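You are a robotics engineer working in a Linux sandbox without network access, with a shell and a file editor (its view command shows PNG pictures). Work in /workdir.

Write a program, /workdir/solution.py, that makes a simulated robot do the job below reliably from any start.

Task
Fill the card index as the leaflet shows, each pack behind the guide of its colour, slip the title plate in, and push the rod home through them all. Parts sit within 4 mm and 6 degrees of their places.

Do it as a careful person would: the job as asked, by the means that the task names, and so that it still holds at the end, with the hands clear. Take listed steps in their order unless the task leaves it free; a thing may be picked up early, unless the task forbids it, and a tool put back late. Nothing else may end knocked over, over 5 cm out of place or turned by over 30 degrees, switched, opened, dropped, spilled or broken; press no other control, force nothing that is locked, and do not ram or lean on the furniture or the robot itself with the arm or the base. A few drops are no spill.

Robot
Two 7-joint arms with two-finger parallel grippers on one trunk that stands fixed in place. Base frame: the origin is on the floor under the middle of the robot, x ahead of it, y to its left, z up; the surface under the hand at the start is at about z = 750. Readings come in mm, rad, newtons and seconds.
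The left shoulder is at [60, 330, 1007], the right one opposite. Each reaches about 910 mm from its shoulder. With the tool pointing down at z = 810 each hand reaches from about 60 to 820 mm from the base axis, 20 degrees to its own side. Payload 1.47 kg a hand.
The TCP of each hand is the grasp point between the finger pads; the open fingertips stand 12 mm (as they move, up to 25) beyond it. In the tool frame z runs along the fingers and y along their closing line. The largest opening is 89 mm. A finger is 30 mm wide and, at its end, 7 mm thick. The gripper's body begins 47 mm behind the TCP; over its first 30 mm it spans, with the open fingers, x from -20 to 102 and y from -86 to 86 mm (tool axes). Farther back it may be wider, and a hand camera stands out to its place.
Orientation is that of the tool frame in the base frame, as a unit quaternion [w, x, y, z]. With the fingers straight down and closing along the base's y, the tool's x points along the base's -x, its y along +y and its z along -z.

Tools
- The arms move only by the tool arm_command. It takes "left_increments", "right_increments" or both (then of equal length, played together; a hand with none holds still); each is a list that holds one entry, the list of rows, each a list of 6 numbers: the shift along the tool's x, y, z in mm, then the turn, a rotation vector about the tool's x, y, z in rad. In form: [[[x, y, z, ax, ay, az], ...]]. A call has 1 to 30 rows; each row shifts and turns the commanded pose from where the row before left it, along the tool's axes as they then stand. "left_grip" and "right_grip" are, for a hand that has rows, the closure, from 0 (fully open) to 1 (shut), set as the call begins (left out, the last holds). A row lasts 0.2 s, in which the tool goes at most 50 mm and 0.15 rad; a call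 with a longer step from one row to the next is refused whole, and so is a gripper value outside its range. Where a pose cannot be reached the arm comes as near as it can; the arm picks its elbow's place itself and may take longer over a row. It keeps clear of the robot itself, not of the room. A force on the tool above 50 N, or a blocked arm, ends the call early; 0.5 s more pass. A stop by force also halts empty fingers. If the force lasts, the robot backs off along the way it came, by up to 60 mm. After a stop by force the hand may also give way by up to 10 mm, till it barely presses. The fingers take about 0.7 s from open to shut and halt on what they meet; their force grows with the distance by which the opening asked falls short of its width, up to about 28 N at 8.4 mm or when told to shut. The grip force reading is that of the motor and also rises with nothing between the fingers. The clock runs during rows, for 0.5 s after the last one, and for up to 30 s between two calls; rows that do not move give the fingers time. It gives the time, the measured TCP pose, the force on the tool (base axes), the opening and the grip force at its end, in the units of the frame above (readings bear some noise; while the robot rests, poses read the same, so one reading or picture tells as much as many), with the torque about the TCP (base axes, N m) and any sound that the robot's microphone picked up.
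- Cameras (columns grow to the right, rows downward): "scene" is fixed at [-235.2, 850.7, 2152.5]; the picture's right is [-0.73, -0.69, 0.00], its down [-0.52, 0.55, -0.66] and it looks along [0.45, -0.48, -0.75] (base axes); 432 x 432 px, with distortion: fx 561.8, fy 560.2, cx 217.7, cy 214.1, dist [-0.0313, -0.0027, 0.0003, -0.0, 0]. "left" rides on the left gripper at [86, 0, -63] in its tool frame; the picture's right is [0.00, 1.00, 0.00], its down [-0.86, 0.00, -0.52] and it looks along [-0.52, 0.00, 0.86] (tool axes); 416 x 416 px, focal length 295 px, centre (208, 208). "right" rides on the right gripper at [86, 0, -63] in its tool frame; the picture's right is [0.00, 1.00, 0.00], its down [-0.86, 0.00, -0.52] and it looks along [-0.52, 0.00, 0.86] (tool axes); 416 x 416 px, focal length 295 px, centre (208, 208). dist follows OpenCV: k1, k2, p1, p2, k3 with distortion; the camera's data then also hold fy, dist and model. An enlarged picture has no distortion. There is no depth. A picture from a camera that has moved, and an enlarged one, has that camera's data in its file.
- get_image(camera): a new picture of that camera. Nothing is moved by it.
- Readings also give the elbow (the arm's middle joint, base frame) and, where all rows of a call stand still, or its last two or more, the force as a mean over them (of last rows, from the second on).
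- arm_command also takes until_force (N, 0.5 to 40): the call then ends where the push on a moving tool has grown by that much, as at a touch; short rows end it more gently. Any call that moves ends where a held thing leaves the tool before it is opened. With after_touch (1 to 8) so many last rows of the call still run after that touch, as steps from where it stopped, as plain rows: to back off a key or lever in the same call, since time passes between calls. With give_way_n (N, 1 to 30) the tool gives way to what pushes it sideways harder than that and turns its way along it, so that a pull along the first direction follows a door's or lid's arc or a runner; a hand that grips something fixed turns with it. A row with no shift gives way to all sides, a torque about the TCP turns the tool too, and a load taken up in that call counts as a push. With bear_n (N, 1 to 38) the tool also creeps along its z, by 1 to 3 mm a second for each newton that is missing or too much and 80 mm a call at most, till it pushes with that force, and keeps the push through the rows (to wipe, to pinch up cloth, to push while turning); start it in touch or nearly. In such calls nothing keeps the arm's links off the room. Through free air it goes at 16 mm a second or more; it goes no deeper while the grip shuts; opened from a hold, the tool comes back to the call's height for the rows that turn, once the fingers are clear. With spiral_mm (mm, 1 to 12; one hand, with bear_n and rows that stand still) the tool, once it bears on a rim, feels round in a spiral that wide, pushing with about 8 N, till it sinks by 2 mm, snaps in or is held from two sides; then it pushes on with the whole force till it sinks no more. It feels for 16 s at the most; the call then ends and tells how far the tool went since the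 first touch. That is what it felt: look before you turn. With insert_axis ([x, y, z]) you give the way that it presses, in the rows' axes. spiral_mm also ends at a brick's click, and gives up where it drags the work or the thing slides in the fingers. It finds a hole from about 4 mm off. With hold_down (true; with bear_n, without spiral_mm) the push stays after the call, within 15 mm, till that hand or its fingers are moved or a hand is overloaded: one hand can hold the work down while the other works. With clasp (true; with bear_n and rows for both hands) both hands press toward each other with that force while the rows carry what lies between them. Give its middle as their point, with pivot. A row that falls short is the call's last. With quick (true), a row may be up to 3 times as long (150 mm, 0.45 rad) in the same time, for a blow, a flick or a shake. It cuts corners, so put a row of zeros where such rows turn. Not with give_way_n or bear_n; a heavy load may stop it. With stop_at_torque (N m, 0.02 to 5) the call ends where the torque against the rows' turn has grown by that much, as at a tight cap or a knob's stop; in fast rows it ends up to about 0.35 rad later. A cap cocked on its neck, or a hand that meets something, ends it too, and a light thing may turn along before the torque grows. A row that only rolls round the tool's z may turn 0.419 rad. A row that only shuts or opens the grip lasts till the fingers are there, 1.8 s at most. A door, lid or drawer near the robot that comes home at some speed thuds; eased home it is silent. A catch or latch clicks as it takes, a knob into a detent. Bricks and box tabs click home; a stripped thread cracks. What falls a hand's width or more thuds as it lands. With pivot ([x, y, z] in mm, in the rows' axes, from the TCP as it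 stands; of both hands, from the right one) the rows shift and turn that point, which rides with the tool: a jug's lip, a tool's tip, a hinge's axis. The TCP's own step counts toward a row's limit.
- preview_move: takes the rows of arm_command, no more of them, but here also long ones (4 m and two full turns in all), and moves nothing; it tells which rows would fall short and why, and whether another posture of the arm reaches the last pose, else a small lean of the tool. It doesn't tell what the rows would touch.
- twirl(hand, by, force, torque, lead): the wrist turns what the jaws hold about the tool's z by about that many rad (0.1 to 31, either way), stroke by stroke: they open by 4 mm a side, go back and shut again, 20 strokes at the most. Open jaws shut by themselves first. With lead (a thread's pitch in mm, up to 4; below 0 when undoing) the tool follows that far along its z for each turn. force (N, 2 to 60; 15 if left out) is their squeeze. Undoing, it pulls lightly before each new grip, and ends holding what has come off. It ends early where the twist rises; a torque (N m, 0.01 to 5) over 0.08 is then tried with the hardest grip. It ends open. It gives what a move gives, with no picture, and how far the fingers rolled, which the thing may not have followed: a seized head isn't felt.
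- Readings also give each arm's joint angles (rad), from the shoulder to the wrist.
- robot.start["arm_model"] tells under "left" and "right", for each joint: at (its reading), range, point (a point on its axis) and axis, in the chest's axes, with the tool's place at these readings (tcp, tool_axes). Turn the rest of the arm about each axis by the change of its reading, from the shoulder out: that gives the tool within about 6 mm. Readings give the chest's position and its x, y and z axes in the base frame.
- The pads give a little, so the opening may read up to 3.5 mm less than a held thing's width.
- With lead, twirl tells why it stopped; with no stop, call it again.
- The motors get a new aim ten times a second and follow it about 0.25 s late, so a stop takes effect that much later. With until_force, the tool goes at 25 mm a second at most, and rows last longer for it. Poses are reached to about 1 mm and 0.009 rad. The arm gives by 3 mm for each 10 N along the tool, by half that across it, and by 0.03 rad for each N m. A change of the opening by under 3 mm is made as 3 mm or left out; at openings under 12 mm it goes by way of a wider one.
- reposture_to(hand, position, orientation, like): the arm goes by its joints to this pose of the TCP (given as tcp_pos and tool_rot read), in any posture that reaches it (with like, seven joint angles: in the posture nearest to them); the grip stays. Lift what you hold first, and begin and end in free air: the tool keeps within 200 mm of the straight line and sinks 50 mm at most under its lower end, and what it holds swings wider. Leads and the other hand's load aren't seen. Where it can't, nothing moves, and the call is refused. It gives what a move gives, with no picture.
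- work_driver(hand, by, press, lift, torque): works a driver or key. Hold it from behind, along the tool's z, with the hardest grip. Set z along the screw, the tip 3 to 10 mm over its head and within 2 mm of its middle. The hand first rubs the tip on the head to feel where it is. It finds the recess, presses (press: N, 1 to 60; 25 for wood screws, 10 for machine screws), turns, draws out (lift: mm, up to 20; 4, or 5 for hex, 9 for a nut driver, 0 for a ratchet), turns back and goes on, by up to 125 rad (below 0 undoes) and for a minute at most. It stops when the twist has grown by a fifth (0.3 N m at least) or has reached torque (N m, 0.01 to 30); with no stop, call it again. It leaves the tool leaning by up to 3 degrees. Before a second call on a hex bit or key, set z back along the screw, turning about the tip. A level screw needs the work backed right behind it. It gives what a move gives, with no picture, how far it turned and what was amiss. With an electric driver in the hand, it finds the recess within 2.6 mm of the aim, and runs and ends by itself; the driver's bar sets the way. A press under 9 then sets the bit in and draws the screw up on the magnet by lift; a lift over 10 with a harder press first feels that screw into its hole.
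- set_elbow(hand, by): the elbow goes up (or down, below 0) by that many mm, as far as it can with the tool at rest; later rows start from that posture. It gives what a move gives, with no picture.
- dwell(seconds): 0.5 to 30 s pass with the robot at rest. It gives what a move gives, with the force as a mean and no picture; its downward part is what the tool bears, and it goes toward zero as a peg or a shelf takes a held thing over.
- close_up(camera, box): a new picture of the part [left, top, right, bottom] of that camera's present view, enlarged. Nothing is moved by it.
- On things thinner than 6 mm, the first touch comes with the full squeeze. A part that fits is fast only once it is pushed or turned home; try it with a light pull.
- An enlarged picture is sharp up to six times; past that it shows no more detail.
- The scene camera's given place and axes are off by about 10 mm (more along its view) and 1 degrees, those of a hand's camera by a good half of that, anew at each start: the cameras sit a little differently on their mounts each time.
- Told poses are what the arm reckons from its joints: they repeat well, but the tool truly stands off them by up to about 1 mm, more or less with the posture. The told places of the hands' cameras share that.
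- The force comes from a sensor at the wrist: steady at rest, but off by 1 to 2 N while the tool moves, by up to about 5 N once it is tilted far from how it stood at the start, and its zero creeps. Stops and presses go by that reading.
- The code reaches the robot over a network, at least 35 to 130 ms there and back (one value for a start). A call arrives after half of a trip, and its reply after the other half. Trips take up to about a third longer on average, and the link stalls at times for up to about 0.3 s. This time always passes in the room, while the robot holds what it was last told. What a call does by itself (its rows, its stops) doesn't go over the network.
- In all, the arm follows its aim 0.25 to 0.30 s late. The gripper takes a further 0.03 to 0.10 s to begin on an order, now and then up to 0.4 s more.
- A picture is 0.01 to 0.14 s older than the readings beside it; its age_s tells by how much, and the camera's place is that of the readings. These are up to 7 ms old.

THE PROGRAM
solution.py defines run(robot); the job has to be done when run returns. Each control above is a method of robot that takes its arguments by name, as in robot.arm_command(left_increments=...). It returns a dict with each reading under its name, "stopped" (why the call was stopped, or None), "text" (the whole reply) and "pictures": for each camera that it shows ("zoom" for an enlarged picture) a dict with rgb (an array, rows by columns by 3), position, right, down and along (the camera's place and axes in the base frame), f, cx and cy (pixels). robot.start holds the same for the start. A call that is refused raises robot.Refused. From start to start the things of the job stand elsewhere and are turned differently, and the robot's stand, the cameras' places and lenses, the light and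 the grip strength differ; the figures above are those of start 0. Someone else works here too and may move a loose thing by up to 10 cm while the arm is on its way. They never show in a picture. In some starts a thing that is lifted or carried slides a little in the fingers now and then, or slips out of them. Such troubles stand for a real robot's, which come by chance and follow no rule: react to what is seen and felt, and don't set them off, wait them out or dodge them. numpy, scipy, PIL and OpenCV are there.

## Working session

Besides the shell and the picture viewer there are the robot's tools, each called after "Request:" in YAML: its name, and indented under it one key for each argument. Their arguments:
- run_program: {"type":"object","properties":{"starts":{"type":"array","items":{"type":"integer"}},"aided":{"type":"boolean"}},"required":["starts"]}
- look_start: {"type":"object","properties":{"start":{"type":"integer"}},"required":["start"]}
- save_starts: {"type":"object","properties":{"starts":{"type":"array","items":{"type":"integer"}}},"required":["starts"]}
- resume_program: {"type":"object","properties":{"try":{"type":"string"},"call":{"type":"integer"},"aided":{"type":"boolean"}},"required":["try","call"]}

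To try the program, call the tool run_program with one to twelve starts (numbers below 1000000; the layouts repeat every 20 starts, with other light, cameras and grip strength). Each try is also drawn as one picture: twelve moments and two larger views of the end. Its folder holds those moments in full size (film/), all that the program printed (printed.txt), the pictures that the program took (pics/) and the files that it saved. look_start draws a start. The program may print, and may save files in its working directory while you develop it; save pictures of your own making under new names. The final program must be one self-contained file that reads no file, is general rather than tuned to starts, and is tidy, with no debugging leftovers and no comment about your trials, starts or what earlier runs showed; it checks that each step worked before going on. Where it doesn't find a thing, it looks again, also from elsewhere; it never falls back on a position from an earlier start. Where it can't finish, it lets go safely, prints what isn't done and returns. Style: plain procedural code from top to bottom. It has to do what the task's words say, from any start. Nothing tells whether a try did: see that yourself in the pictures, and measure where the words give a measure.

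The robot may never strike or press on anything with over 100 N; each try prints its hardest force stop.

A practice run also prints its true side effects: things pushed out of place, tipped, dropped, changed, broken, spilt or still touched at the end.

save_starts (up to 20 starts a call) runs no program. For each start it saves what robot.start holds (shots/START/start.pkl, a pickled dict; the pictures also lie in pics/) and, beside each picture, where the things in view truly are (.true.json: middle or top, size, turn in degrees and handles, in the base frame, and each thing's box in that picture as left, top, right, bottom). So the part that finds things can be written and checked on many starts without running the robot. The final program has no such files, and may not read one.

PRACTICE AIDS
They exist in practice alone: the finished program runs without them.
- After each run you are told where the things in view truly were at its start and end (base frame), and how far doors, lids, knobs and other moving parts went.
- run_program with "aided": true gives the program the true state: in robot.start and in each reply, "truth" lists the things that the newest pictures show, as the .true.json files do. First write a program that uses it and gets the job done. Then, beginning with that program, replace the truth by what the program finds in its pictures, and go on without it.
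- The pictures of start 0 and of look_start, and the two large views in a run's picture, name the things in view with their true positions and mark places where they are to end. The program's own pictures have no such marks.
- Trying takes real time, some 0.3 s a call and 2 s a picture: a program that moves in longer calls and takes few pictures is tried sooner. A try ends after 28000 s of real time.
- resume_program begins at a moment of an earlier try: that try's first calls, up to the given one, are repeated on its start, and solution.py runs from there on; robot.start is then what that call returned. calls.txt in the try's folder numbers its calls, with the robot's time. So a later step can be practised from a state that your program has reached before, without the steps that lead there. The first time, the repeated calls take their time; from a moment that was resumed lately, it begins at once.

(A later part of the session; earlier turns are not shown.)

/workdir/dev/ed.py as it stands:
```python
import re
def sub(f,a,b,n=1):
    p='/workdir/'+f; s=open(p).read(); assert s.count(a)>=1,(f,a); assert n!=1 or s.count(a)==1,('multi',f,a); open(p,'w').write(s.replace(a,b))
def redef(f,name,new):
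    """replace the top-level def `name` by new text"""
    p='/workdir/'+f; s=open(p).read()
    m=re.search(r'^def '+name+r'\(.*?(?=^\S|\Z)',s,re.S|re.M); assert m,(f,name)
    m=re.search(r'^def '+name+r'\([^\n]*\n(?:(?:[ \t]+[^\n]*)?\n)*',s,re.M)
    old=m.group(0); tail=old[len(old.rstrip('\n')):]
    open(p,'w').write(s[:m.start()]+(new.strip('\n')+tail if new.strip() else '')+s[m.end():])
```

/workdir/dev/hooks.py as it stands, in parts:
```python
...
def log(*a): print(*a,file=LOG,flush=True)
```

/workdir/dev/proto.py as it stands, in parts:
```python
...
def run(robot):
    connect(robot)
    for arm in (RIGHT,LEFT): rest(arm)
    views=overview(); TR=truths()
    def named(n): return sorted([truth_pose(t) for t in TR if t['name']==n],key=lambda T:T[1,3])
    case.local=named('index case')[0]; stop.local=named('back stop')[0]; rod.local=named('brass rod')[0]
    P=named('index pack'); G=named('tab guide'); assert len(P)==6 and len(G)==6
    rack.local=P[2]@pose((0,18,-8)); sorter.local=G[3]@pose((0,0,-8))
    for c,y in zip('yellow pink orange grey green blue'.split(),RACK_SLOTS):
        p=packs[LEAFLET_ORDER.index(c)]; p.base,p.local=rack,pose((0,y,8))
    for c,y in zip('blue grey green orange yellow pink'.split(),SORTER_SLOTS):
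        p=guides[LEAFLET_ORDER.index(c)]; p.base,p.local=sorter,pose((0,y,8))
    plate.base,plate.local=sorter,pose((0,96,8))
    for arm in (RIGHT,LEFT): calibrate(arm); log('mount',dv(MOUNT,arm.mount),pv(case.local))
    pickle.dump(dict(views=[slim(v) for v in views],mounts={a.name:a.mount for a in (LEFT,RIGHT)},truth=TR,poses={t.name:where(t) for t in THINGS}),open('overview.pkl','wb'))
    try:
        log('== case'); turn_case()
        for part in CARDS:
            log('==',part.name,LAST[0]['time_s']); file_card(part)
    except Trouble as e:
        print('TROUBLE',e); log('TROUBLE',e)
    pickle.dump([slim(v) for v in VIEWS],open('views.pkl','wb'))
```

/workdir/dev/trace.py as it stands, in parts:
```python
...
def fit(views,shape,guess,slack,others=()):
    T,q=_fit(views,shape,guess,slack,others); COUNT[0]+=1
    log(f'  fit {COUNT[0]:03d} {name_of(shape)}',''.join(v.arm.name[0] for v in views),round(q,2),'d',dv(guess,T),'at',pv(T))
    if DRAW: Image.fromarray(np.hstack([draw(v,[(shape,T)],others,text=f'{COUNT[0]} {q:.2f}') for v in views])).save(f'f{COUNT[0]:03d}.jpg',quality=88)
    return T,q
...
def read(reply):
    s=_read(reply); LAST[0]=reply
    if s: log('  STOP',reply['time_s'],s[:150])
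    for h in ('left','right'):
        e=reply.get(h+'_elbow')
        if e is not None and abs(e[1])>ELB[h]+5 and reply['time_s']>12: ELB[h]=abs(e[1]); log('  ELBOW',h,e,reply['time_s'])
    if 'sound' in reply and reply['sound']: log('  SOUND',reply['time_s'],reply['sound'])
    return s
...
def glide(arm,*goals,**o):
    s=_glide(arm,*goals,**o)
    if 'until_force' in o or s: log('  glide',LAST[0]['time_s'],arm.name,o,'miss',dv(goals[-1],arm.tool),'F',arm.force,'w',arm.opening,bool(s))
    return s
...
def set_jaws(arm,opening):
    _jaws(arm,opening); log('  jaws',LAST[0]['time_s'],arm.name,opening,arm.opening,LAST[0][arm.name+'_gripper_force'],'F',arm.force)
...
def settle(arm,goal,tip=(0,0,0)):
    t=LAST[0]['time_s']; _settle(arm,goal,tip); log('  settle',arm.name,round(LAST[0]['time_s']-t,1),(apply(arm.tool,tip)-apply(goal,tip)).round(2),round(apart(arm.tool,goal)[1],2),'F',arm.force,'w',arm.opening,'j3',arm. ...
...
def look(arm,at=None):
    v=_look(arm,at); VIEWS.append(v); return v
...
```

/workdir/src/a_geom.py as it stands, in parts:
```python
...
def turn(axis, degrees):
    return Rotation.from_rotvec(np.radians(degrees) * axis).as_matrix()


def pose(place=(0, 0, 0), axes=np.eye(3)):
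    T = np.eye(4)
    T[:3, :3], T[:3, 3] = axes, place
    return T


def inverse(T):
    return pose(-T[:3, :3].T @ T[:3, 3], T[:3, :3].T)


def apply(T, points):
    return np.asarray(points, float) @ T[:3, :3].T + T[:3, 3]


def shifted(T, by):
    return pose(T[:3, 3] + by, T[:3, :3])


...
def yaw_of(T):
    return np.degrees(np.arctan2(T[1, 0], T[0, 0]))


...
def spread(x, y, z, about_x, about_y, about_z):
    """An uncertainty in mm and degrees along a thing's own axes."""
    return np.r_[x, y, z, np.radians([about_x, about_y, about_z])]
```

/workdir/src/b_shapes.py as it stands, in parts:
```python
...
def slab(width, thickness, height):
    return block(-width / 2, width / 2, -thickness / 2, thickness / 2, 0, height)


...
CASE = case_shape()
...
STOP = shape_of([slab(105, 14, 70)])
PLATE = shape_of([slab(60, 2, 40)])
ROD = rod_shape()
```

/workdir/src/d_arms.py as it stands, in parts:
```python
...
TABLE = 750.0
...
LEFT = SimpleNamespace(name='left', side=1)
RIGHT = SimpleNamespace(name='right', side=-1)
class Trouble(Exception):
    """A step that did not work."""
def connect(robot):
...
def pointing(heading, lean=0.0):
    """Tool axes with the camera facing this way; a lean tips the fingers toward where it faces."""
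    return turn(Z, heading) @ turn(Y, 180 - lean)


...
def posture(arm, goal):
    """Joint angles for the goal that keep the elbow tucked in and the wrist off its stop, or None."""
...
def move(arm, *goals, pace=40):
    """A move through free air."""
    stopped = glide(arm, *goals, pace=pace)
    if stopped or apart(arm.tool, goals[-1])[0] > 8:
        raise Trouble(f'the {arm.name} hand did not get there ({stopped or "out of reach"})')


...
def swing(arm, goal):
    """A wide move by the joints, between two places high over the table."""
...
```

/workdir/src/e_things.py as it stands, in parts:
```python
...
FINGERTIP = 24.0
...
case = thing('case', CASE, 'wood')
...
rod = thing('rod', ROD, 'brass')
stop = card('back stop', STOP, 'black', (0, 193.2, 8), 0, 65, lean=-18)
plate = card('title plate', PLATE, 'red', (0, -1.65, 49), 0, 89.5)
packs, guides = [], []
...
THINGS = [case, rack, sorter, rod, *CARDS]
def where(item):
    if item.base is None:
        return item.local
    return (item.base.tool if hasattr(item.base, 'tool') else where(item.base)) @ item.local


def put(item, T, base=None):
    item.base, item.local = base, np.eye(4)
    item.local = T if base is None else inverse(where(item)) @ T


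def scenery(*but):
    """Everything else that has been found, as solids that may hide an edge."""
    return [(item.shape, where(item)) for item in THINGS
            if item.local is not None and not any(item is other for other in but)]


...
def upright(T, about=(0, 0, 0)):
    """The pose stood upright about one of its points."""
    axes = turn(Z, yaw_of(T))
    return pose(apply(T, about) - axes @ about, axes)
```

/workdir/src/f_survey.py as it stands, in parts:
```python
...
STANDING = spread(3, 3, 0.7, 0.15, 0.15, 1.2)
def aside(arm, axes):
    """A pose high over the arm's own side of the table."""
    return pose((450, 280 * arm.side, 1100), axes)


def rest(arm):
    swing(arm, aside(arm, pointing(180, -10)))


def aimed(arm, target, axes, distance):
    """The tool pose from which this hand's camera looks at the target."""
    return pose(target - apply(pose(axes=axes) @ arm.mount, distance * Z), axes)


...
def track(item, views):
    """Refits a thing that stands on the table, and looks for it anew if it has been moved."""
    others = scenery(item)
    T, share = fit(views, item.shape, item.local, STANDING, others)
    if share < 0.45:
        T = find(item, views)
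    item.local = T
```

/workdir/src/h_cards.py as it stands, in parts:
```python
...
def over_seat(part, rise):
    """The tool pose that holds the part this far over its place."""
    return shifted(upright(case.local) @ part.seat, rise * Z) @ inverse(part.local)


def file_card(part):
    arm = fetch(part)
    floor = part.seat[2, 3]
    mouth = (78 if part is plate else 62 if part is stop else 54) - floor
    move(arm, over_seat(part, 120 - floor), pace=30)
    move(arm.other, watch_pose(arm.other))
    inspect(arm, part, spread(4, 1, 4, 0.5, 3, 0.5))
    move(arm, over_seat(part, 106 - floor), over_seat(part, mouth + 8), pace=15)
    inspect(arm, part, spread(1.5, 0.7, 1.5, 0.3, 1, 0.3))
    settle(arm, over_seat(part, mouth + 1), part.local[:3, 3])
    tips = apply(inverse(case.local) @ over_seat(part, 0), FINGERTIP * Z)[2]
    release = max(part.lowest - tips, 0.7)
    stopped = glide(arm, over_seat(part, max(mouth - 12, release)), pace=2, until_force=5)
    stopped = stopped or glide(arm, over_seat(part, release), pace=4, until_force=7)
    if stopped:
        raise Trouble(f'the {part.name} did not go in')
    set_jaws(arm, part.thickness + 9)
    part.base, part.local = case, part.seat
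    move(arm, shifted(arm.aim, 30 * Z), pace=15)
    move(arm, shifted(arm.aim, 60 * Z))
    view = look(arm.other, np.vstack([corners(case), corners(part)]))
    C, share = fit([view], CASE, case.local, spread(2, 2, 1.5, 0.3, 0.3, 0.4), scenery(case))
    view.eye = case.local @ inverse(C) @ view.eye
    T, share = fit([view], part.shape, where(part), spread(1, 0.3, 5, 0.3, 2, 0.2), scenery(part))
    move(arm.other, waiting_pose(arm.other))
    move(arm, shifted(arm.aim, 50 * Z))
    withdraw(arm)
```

View /workdir/v/a.png

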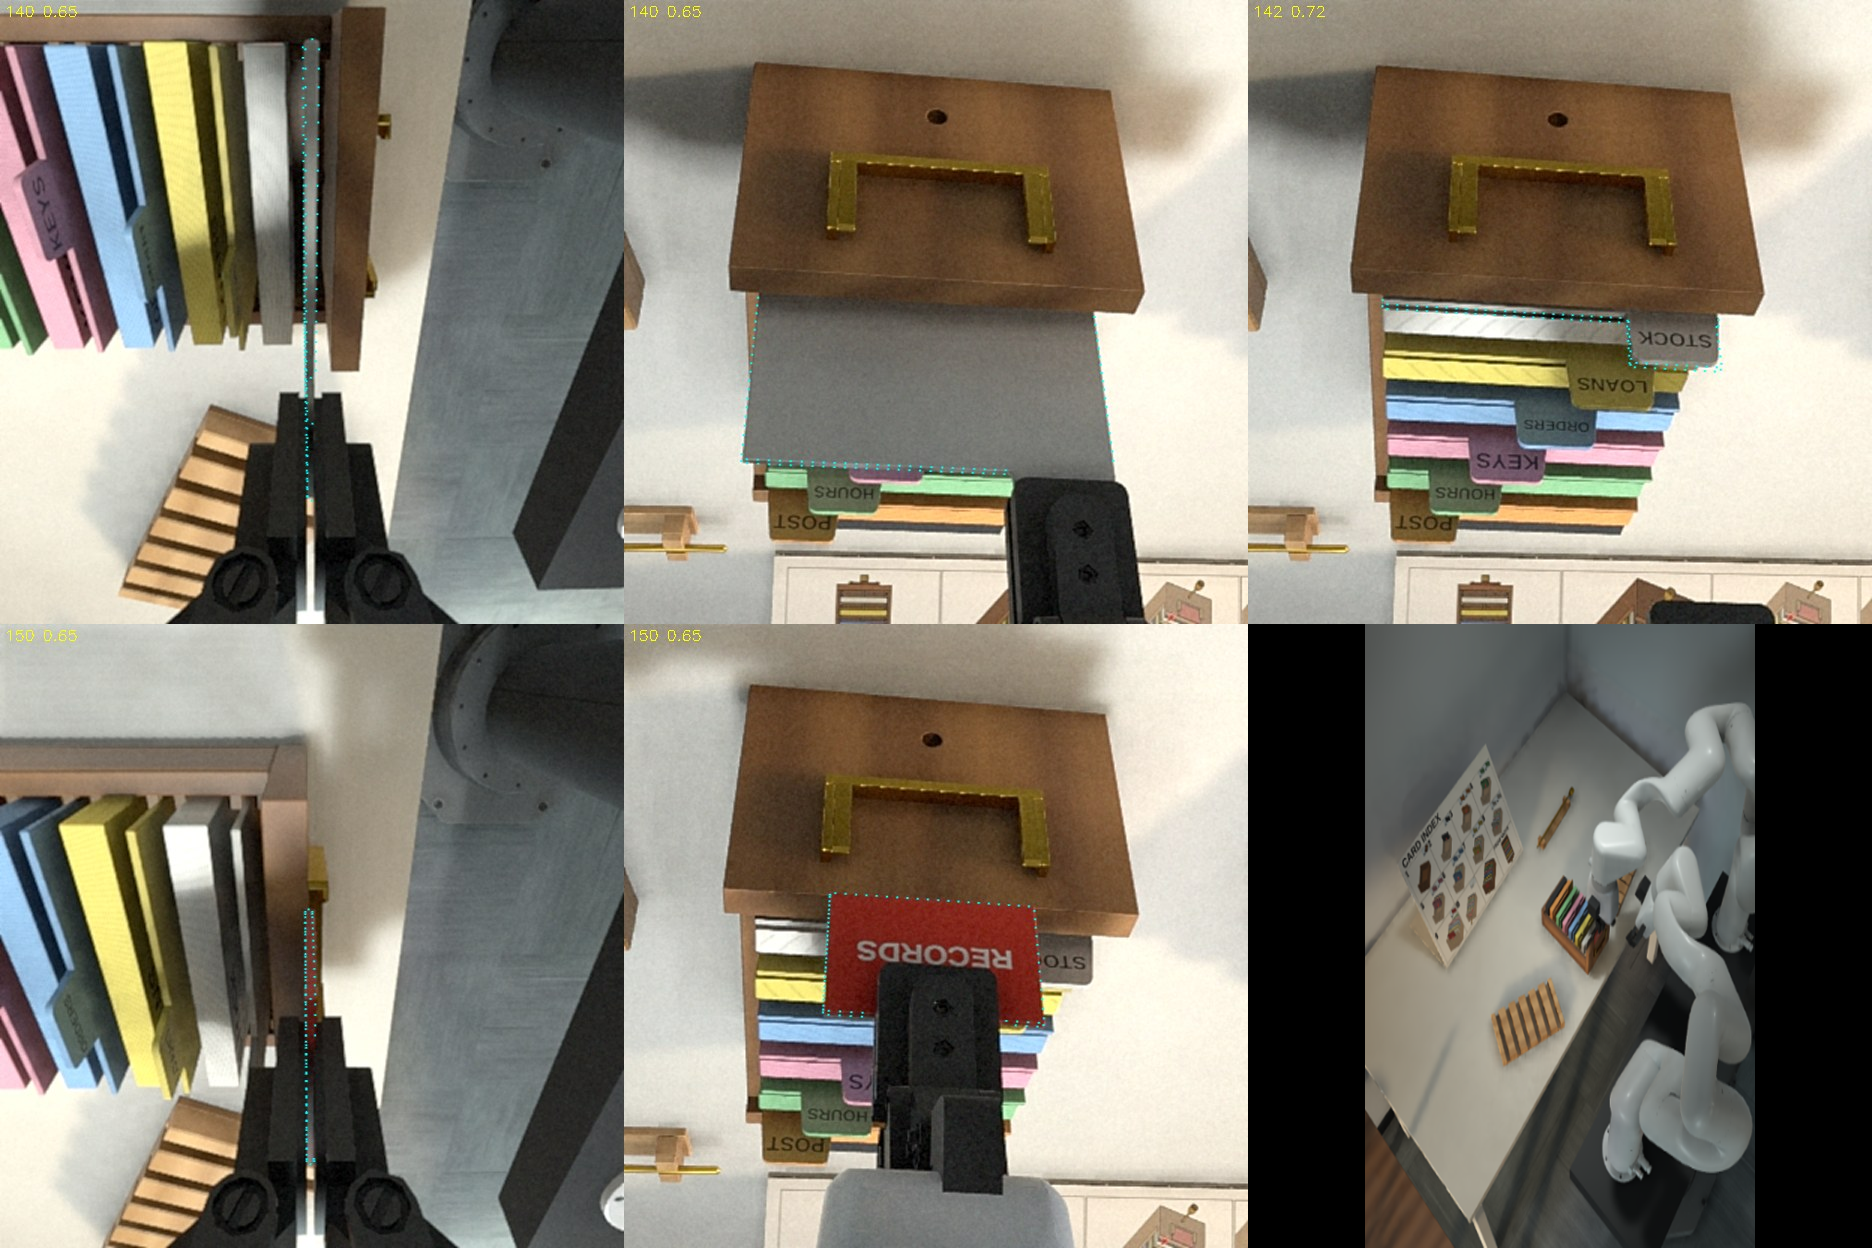

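```bash
cd /workdir && python3 - <<'E'
exec(open('/workdir/dev/ed.py').read())
sub('src/f_survey.py',"    T, share = fit(views, item.shape, item.local, STANDING, others)","    guess = pose((*item.local[:2, 3], TABLE), turn(Z, yaw_of(item.local)))\n    T, share = fit(views, item.shape, guess, STANDING, others)")
sub('src/h_cards.py',"    move(arm, over_seat(part, 106 - floor), over_seat(part, mouth + 8), pace=15)\n","""    ahead = case.local[:3, 1] * (-3 if part is plate else 0)
    glide(arm, shifted(over_seat(part, 106 - floor), ahead), shifted(over_seat(part, mouth + 7), ahead), pace=5, until_force=5)
""")
sub('src/e_things.py','(0, -1.65, 49)','(0, -2, 49)')
sub('src/b_shapes.py','slab(60, 2, 40)','slab(60, 2.4, 40)')
E
cat > src/i_rod.py <<'E'


# ---------------------------------------------------------------- the rod

HOLE = 20.0
ROD_TIP = 117.5
ROD_HOME = 93.0 - ROD_TIP + 235.0 - ROD_TIP + ROD_TIP  # placeholder


def rod_at(depth, rise=0.0):
    """The rod's pose in line with the holes, its tip this far into the case."""
    return upright(case.local) @ pose((0, depth - ROD_TIP, HOLE + rise))


def level(T):
    return upright(T, (0, -44, 0))


def fetch_rod(arm):
    T = where(rod)
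    for tilt in (0, 10, 20, 30):
        grip = pose((0, -44, 0), turn(Y, -tilt) @ pointing(90)) @ pose((7 - FINGERTIP) * Z)
        if posture(arm, shifted(T @ grip, (25, 0, 0))) is not None:
            break
    swing(arm, shifted(T @ grip, 190 * Z))
    set_jaws(arm, 17)
    for rise in (170, 60):
        move(arm, shifted(level(T) @ grip, rise * Z))
        T, share = fit([look(arm)], ROD, T, spread(3, 3, 0.5, 0.2, 0.01, 1))
        if share < 0.4:
            raise Trouble('the rod is not where it lay')
    goal = level(T) @ grip
    settle(arm, shifted(goal, 18 * Z), FINGERTIP * Z)
    if glide(arm, goal, pace=3, until_force=4):
        raise Trouble('the fingers met something at the rod')
    set_jaws(arm, 0)
    rod.base, rod.local = arm, inverse(grip)
    move(arm, shifted(goal, 20 * Z), pace=8)
    move(arm, shifted(goal, 110 * Z), pace=25)


def side_view(arm, lean):
    target = apply(case.local, (0, -15, HOLE))
    move(arm, aimed(arm, target, pointing(yaw_of(case.local), lean), 340))
    view = look(arm, apply(case.local, [(0, -200, HOLE), (60, 130, 0), (-60, 130, 90)]))
    T, share = fit([view], CASE, case.local, spread(2, 2, 1.5, 0.3, 0.3, 0.4), scenery(case))
    view.eye = case.local @ inverse(T) @ view.eye
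    return view


def thread_rod():
    arm = RIGHT
    rest(arm.other)
    fetch_rod(arm)
    first, last = yaw_of(where(rod)), yaw_of(case.local) + 360
    turning = [pose((440, -230, 885), turn(Z, yaw)) @ pose((0, 44, 0)) for yaw in np.linspace(first, last, 6)]
    move(arm, *[T @ inverse(rod.local) for T in (*turning, rod_at(-20, 130))], pace=28)
    track(case, [look(arm)])
    glide(arm, rod_at(-20, 30) @ inverse(rod.local), pace=20)
    glide(arm, rod_at(-12) @ inverse(rod.local), pace=5, until_force=5)
    swing(arm.other, aside(arm.other, pointing(-90)))
    for leans in ((-10, 24), (24, -10)):
        views = [side_view(arm.other, lean) for lean in leans]
        T, share = fit(views, ROD, where(rod), spread(1.5, 3, 2, 1.5, 0.01, 0.5), scenery(rod))
        put(rod, T, arm)
        move(arm, rod_at(-14) @ inverse(rod.local), rod_at(-8) @ inverse(rod.local), pace=5)
    move(arm.other, shifted(arm.other.aim, (0, 100, 50)))
    for depth in (15, 45, 75, 105, 128):
        if glide(arm, rod_at(depth) @ inverse(rod.local), pace=3, until_force=6):
            raise Trouble('the rod jams')
    set_jaws(arm, 20)
    move(arm, shifted(arm.aim, 40 * Z), pace=20)
    set_jaws(arm, 0)

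    def pusher(depth, rise=0):
        return rod_at(depth, rise) @ pose((0, -ROD_TIP - 15, FINGERTIP - 11), pointing(90))
    move(arm, pusher(115, 40))
    glide(arm, pusher(115), pace=5, until_force=5)
    for depth in (160, 190, 200, 205, 210, 215, 220):
        if glide(arm, pusher(depth), pace=3, until_force=15):
            break
    move(arm, pusher(190), pusher(190, 150), pace=20)
    views = [side_view(arm.other, lean) for lean in (24,)]
    fit(views, ROD, rod_at(210), spread(0.5, 5, 0.5, 0.2, 0.01, 0.2), scenery(rod))
E
cat >> dev/trace.py <<'E'
class Counted:
    def __init__(s,r,start=None,n=0): s.r=r; s.start=start or r.start; s.n=n; s.Refused=r.Refused
    def __getattr__(s,k):
        def call(**a):
            s.n+=1; return getattr(s.r,k)(**a)
        return call
def checkpoint(tag):
    R=LEFT.robot
    pickle.dump(dict(n=R.n,start=R.start,things={t.name:(t.base and t.base.name,t.local,t.grip if hasattr(t,'grip') else None) for t in THINGS},arms={a.name:(a.mount,a.aim,a.tool,a.opening,a.joints,a.force,getattr(a,'cast',None)) for a in (LEFT,RIGHT)}),open(f'cp{R.n}.pkl','wb'))
    log('==',tag,'call',R.n,'t',LAST[0]['time_s'])
def restore(robot,path):
    d=pickle.load(open(path,'rb')); connect(Counted(robot,d['start'],d['n']))
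    by={t.name:t for t in THINGS+[LEFT,RIGHT]}
    for k,(b,l,g) in d['things'].items(): by[k].base,by[k].local=by.get(b),l
    for k,v in d['arms'].items():
        a=by[k]; a.mount,a.aim,a.tool,a.opening,a.joints,a.force,a.cast=v
E
python3 - <<'E'
exec(open('/workdir/dev/ed.py').read())
sub('dev/proto.py','    connect(robot)\n','    connect(Counted(robot))\n')
sub('dev/proto.py',"log('==',part.name,LAST[0]['time_s']); file_card(part)","checkpoint(part.name); file_card(part)\n        checkpoint('rod'); thread_rod()")
sub('dev/proto.py',"log('== case')","checkpoint('case')")
E
dev/mk.sh dev/trace.py dev/proto.py
```

```text
995 solution.py
```

Request:
run_program:
  starts: [23,25]
  aided: true

```text
start 23: the program ran to its end; ended at 964 s after 668 calls; force stops 0; side effects: none; picture: runs/018_start23/film.png
truly, at the start (base frame, mm): index case middle [472.0, -2.0, 794.0], turned 77.0 degrees; index pack middle [439.0, 234.0, 795.0], turned -7.0 degrees; tab guide middle [410.0, -312.0, 805.0], turned -3.0 degrees; index pack middle [427.0, 127.0, 795.0], turned -7.0 degrees; tab guide middle [415.0, -216.0, 805.0], turned -3.0 degrees; index pack middle [448.0, 306.0, 795.0], turned -7.0 degrees; tab guide middle [408.0, -344.0, 805.0], turned -3.0 degrees; index pack middle [431.0, 163.0, 795.0], turned -7.0 degrees; tab guide middle [417.0, -184.0, 805.0], turned -3.0 degrees; index pack middle [443.0, 270.0, 795.0], turned -7.0 degrees; tab guide middle [412.0, -280.0, 805.0], turned -3.0 degrees; index pack middle [435.0, 198.0, 795.0], turned -7.0 degrees; tab guide middle [413.0, -248.0, 805.0], turned -3.0 degrees; back stop middle [571.0, 203.0, 785.0], turned 30.0 degrees; title plate middle [419.0, -152.0, 778.0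], turned -3.0 degrees; brass rod middle [637.0, -342.0, 770.0], turned -12.0 degrees
truly, at the end (base frame, mm): index case middle [486.0, -7.0, 794.0], turned -89.0 degrees; index pack middle [416.0, -8.0, 795.0], turned -90.0 degrees; tab guide middle [402.0, -8.0, 805.0], turned -90.0 degrees; index pack middle [444.0, -8.0, 795.0], turned -89.0 degrees; tab guide middle [430.0, -7.0, 805.0], turned -89.0 degrees; index pack middle [472.0, -6.0, 795.0], turned -89.0 degrees; tab guide middle [458.0, -7.0, 805.0], turned -89.0 degrees; index pack middle [501.0, -6.0, 795.0], turned -89.0 degrees; tab guide middle [486.0, -7.0, 805.0], turned -89.0 degrees; index pack middle [529.0, -6.0, 795.0], turned -89.0 degrees; tab guide middle [515.0, -6.0, 805.0], turned -89.0 degrees; index pack middle [556.0, -6.0, 795.0], turned -89.0 degrees; tab guide middle [543.0, -7.0, 805.0], turned -89.0 degrees; back stop middle [576.0, -7.0, 793.0], turned -90.0 degrees; title plate middle [380.0, -9.0, 819.0], turned -89.0 degrees; brass rod middle [478.0, -7.0, 769.0], turned -89.0 degrees

start 25: the program ran to its end; ended at 234 s after 173 calls; force stops 0; side effects: index guide orange is still touched; picture: runs/018_start25/film.png
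truly, at the start (base frame, mm): index case middle [567.0, 61.0, 794.0], turned 162.0 degrees; index pack middle [387.0, 215.0, 795.0], turned 5.0 degrees; tab guide middle [493.0, -320.0, 805.0], turned -10.0 degrees; index pack middle [396.0, 107.0, 795.0], turned 5.0 degrees; tab guide middle [509.0, -225.0, 805.0], turned -10.0 degrees; index pack middle [381.0, 287.0, 795.0], turned 5.0 degrees; tab guide middle [488.0, -351.0, 805.0], turned -10.0 degrees; index pack middle [393.0, 143.0, 795.0], turned 5.0 degrees; tab guide middle [515.0, -194.0, 805.0], turned -10.0 degrees; index pack middle [384.0, 251.0, 795.0], turned 5.0 degrees; tab guide middle [499.0, -288.0, 805.0], turned -10.0 degrees; index pack middle [390.0, 179.0, 795.0], turned 5.0 degrees; tab guide middle [504.0, -257.0, 805.0], turned -10.0 degrees; back stop middle [646.0, 252.0, 785.0], turned -29.0 degrees; title plate middle [520.0, -162.0, 778.0], turned -10.0 degrees; brass rod middle [644.0, -399.0, 770.0], turned 5.0 degrees
truly, at the end (base frame, mm): index case middle [482.0, -23.0, 794.0], turned -90.0 degrees; index pack middle [387.0, 215.0, 795.0], turned 5.0 degrees; tab guide middle [493.0, -320.0, 805.0], turned -10.0 degrees; index pack middle [396.0, 107.0, 795.0], turned 5.0 degrees; tab guide middle [509.0, -225.0, 805.0], turned -10.0 degrees; index pack middle [381.0, 287.0, 795.0], turned 5.0 degrees; tab guide middle [488.0, -351.0, 805.0], turned -10.0 degrees; index pack middle [393.0, 143.0, 795.0], turned 5.0 degrees; tab guide middle [515.0, -194.0, 805.0], turned -10.0 degrees; index pack middle [384.0, 251.0, 795.0], turned 5.0 degrees; tab guide middle [499.0, -288.0, 805.0], turned -10.0 degrees; index pack middle [552.0, -24.0, 795.0], turned -90.0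 degrees; tab guide middle [538.0, -22.0, 848.0], turned -90.0 degrees; back stop middle [572.0, -23.0, 793.0], turned -90.0 degrees; title plate middle [520.0, -162.0, 778.0], turned -10.0 degrees; brass rod middle [644.0, -399.0, 770.0], turned 5.0 degrees
TROUBLE the orange guide did not go in
```

```bash
cd /workdir && for r in runs/018*; do echo $r; grep -E "ELBOW|STOP|SOUND|MOVED|TROUBLE|^==" $r/log.txt | cut -c1-200| tr '\n' ';'; echo; tail -32 $r/log.txt | sed 's/  */ /g; s/ at \[.*//' | cut -c1-170; done
```

```text
runs/018_start23
== case call 45 t 63.1;== back stop call 64 t 96.9;== orange pack call 103 t 153.2;== orange guide call 143 t 206.0;== green pack call 180 t 257.1;== green guide call 221 t 316.8;== pink pack call 258 t 368.4;== pink guide call 296 t 423.9;== blue pack call 334 t 478.0;== blue guide call 373 t 534.6;== yellow pack call 413 t 591.5;== yellow guide call 452 t 649.5;== grey pack call 492 t 706.2;== grey guide call 531 t 763.5;== title plate call 568 t 815.2;== rod call 607 t 863.9;  MOVED case [378.72  -8.37 750.35  -0.08   0.02 -89.19] [377.02  -8.82 750.     0.     0.   -89.  ];
 fit 152 rod r 0.69 d [-0.01 -0. -0. -0. 0. 0.46]
 fit 153 rod r 0.63 d [-0.02 0. -0. -0. -0. 0.22]
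 settle right 1.5 [-0.17 -0.14 -0.8 ] 0.3 F [-0.1 0.5 0.2] w 17.9 j3 -0.024
 glide 879.0 right {'pace': 3, 'until_force': 4} miss [ 0.09 0.12 0.4 0.18 0.15 -0.2 ] F [-0.2 0.8 0.1] w 17.9 False
 jaws 880.2 right 0 4.9 25.8 F [-0.1 0.7 0.1]
 fit 154 case r 0.0 d [0. 0. 0. 0. 0. 0.]
 MOVED case [378.72 -8.37 750.35 -0.08 0.02 -89.19] [377.02 -8.82 750. 0. 0. -89. ]
 fit 155 case r 0.0 d [0. 0. 0. 0. 0. 0.]
 glide 903.3 right {'pace': 5, 'until_force': 5} miss [-0.55 -0.57 0.5 -0.12 0.11 0.31] F [-0.1 0.7 -0.5] w 4.9 False
 fit 156 case l 0.76 d [-1.25 1.7 0.56 0.05 0.03 -0.42]
 fit 157 case l 0.77 d [-1.8 1.31 0.87 0.04 0.35 -0.55]
 fit 158 rod ll 0.87 d [ 1.29 0. 0.51 -0.38 -0. -0.09]
 fit 159 case l 0.77 d [-1.28 1.18 0.68 0.01 0.27 -0.58]
 fit 160 case l 0.78 d [-1.03 1.84 0.27 0.1 0.13 -0.42]
 fit 161 rod ll 0.87 d [-0.2 0. 0.53 -0.09 -0. 0.02]
 glide 925.6 right {'pace': 3, 'until_force': 6} miss [-0.42 0.43 -0. 0.12 -0.1 0.04] F [ 0. 0.3 -0.4] w 4.9 False
 glide 928.5 right {'pace': 3, 'until_force': 6} miss [ 0.08 0.01 -0.31 0.12 -0.1 -0.19] F [ 0. 0.6 -0.5] w 4.9 False
 glide 931.5 right {'pace': 3, 'until_force': 6} miss [-0.03 0.09 -0.7 0. -0.1 -0.08] F [-0.2 0.7 -0.2] w 4.9 False
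 glide 934.4 right {'pace': 3, 'until_force': 6} miss [ 0.17 -0.43 -1.11 0. -0.1 -0.08] F [-0.1 0.8 -0.5] w 4.9 False
 glide 936.8 right {'pace': 3, 'until_force': 6} miss [ 0.06 -0.03 -0.4 0.12 -0.1 -0.08] F [-0.1 0.8 -0.8] w 4.9 False
 jaws 938.0 right 20 20.9 0.1 F [-0.2 1. 0. ]
 jaws 940.7 right 0 0.0 22.8 F [-0.1 0.6 -0.1]
 glide 944.8 right {'pace': 5, 'until_force': 5} miss [ 0.03 0.57 -0.1 -0.11 -0. -0.03] F [-0.1 0.6 0.2] w 0.0 False
 glide 948.8 right {'pace': 3, 'until_force': 15} miss [0.12 0.59 0.1 0.23 0.46 0.08] F [-0.1 0.8 0.3] w 0.0 False
 glide 951.8 right {'pace': 3, 'until_force': 15} miss [ 0.41 0.87 0.1 -0.11 -0. -0.03] F [-0.5 0.4 0.1] w 0.0 False
 glide 953.5 right {'pace': 3, 'until_force': 15} miss [ 0.52 0.3 0.2 -0.11 -0. -0.03] F [-0.2 0.4 0. ] w 0.0 False
 glide 954.7 right {'pace': 3, 'until_force': 15} miss [ 0.42 0.31 -0.1 -0.11 -0. -0.03] F [0. 0.5 0.1] w 0.0 False
 glide 956.0 right {'pace': 3, 'until_force': 15} miss [-0.08 0.31 0.7 -0.11 -0. -0.03] F [-0.2 0.5 -0.2] w 0.0 False
 glide 957.2 right {'pace': 3, 'until_force': 15} miss [ 0.62 0.14 0.2 -0.12 0.11 -0.03] F [-3. 1. 0.3] w 0.0 False
 glide 958.4 right {'pace': 3, 'until_force': 15} miss [ 1.32 0.16 0.2 -0.12 0.11 -0.03] F [-3.7 0.6 1.1] w 0.0 False
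 fit 162 case l 0.75 d [-1.41 5.93 0.81 0.02 0.28 -0.42]
 fit 163 rod l 0.43 d [ 0.01 -0. 0.01 -0.01 0. 0. ]
runs/018_start25
== case call 45 t 60.1;  MOVED case [600.25 158.21 750.07   0.11   0.07 161.31] [648.14  83.91 750.     0.     0.   162.  ];== back stop call 68 t 95.4;== orange pack call 106 t 146.8;== orange guide call 145 t 197.3;  STOP 234.1 stopped in row 6 (right hand): the force on the tool changed by as much as was asked; the commanded pose now lies on the row's line, as far along as t;TROUBLE the orange guide did not go in;
 fit 025 case l 0.78 d [-0.41 -1.78 0.09 0.08 -0.09 -0.21]
 fit 026 case r 0.72 d [-0.02 -1.28 -0.64 -0.22 0.26 -0.35]
 fit 027 pack lr 0.81 d [ 0.06 0.1 -0.47 -0.03 0. -0.17]
 glide 175.6 left {'pace': 5, 'until_force': 5} miss [ 0.14 -0.19 -0.45 -0.52 -0. -0.01] F [ 0.9 0.2 -0.4] w 12.0 False
 fit 028 case l 0.75 d [-0.25 -0.12 0.32 0.02 0.1 -0.04]
 fit 029 case r 0.71 d [ 0.16 -1.25 -0.79 -0.18 0.14 -0.31]
 fit 030 pack lr 0.82 d [ 0.08 -0.17 -0.33 -0.05 0.25 0.03]
 settle left 4.6 [ 0.39 -0.09 -0.12] 0.15 F [ 0.8 0.2 -0.4] w 12.0 j3 0.122
 glide 184.6 left {'pace': 2, 'until_force': 5} miss [ 0.13 -0.32 0.32 -0.08 -0.09 -0.09] F [ 0.8 0.1 -0.5] w 12.0 False
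 glide 186.8 left {'pace': 4, 'until_force': 7} miss [-0.27 -0.11 1.08 -0.08 -0.09 -0.09] F [ 0.8 0.1 -0.7] w 12.0 False
 jaws 188.0 left 21.0 21.6 0.1 F [ 0.5 -0.1 0.1]
 fit 031 case r 0.73 d [ 0.17 -0.07 -0.69 -0.19 0.12 -0.35]
 fit 032 pack r 0.71 d [-0.33 -0.09 0.26 -0.06 0.01 0. ]
== orange guide call 145 t 197.3
 jaws 204.5 left 89 88.9 0.1 F [0.5 0.3 0. ]
 jaws 205.9 right 16.4 16.9 0.0 F [-0.1 -0.1 -0.4]
 fit 033 orange guide r 0.79 d [ 0.19 0.15 0.01 0.02 0.01 -0.23]
 fit 034 orange guide r 0.81 d [-0.48 0.16 0.03 0.04 -0. -0.12]
 settle right 1.1 [-0.26 -0.19 0.07] 0.27 F [ 0. -0.1 -0.2] w 16.9 j3 0.07
 glide 213.5 right {'pace': 3, 'until_force': 4} miss [-0.12 0.27 -0.17 0.11 -0.01 -0.13] F [ 0. 0.2 -0.2] w 16.9 False
 jaws 214.7 right 0 2.3 24.4 F [ 0.1 -0.1 0. ]
 fit 035 case r 0.81 d [-1.18 0.07 0.47 -0. 0.08 -0.39]
 fit 036 case l 0.76 d [ 1.21 1.96 -0.84 -0.08 0.11 0.5 ]
 fit 037 orange guide rl 0.65 d [-0.08 0.75 0.42 0.73 -0.02 -0.43]
 glide 228.6 right {'pace': 5, 'until_force': 5} miss [ 0.49 0.19 0.05 -0.25 0.02 0.15] F [ 0. -0.1 -0.7] w 2.3 False
 fit 038 case r 0.77 d [ 0.27 -0.16 0.98 -0.04 0.1 0.01]
 fit 039 case l 0.76 d [ 0.97 2.12 -1.26 -0.03 0.07 0.49]
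 fit 040 orange guide rl 0.68 d [ 0.09 0.14 -0.01 -0.05 0.17 0.01]
 settle right 1.4 [-0.04 -0.47 0.22] 0.33 F [ 0.1 0. -0.3] w 2.3 j3 0.091
 STOP 234.1 stopped in row 6 (right hand): the force on the tool changed by as much as was asked; the commanded pose now lies on the row's line, as far along as t
 glide 234.1 right {'pace': 2, 'until_force': 5} miss [ 0.67 -0.42 -7.53 -0.05 -0.56 -0.02] F [-0.2 -0.1 -0.6] w 2.3 True
TROUBLE the orange guide did not go in
```

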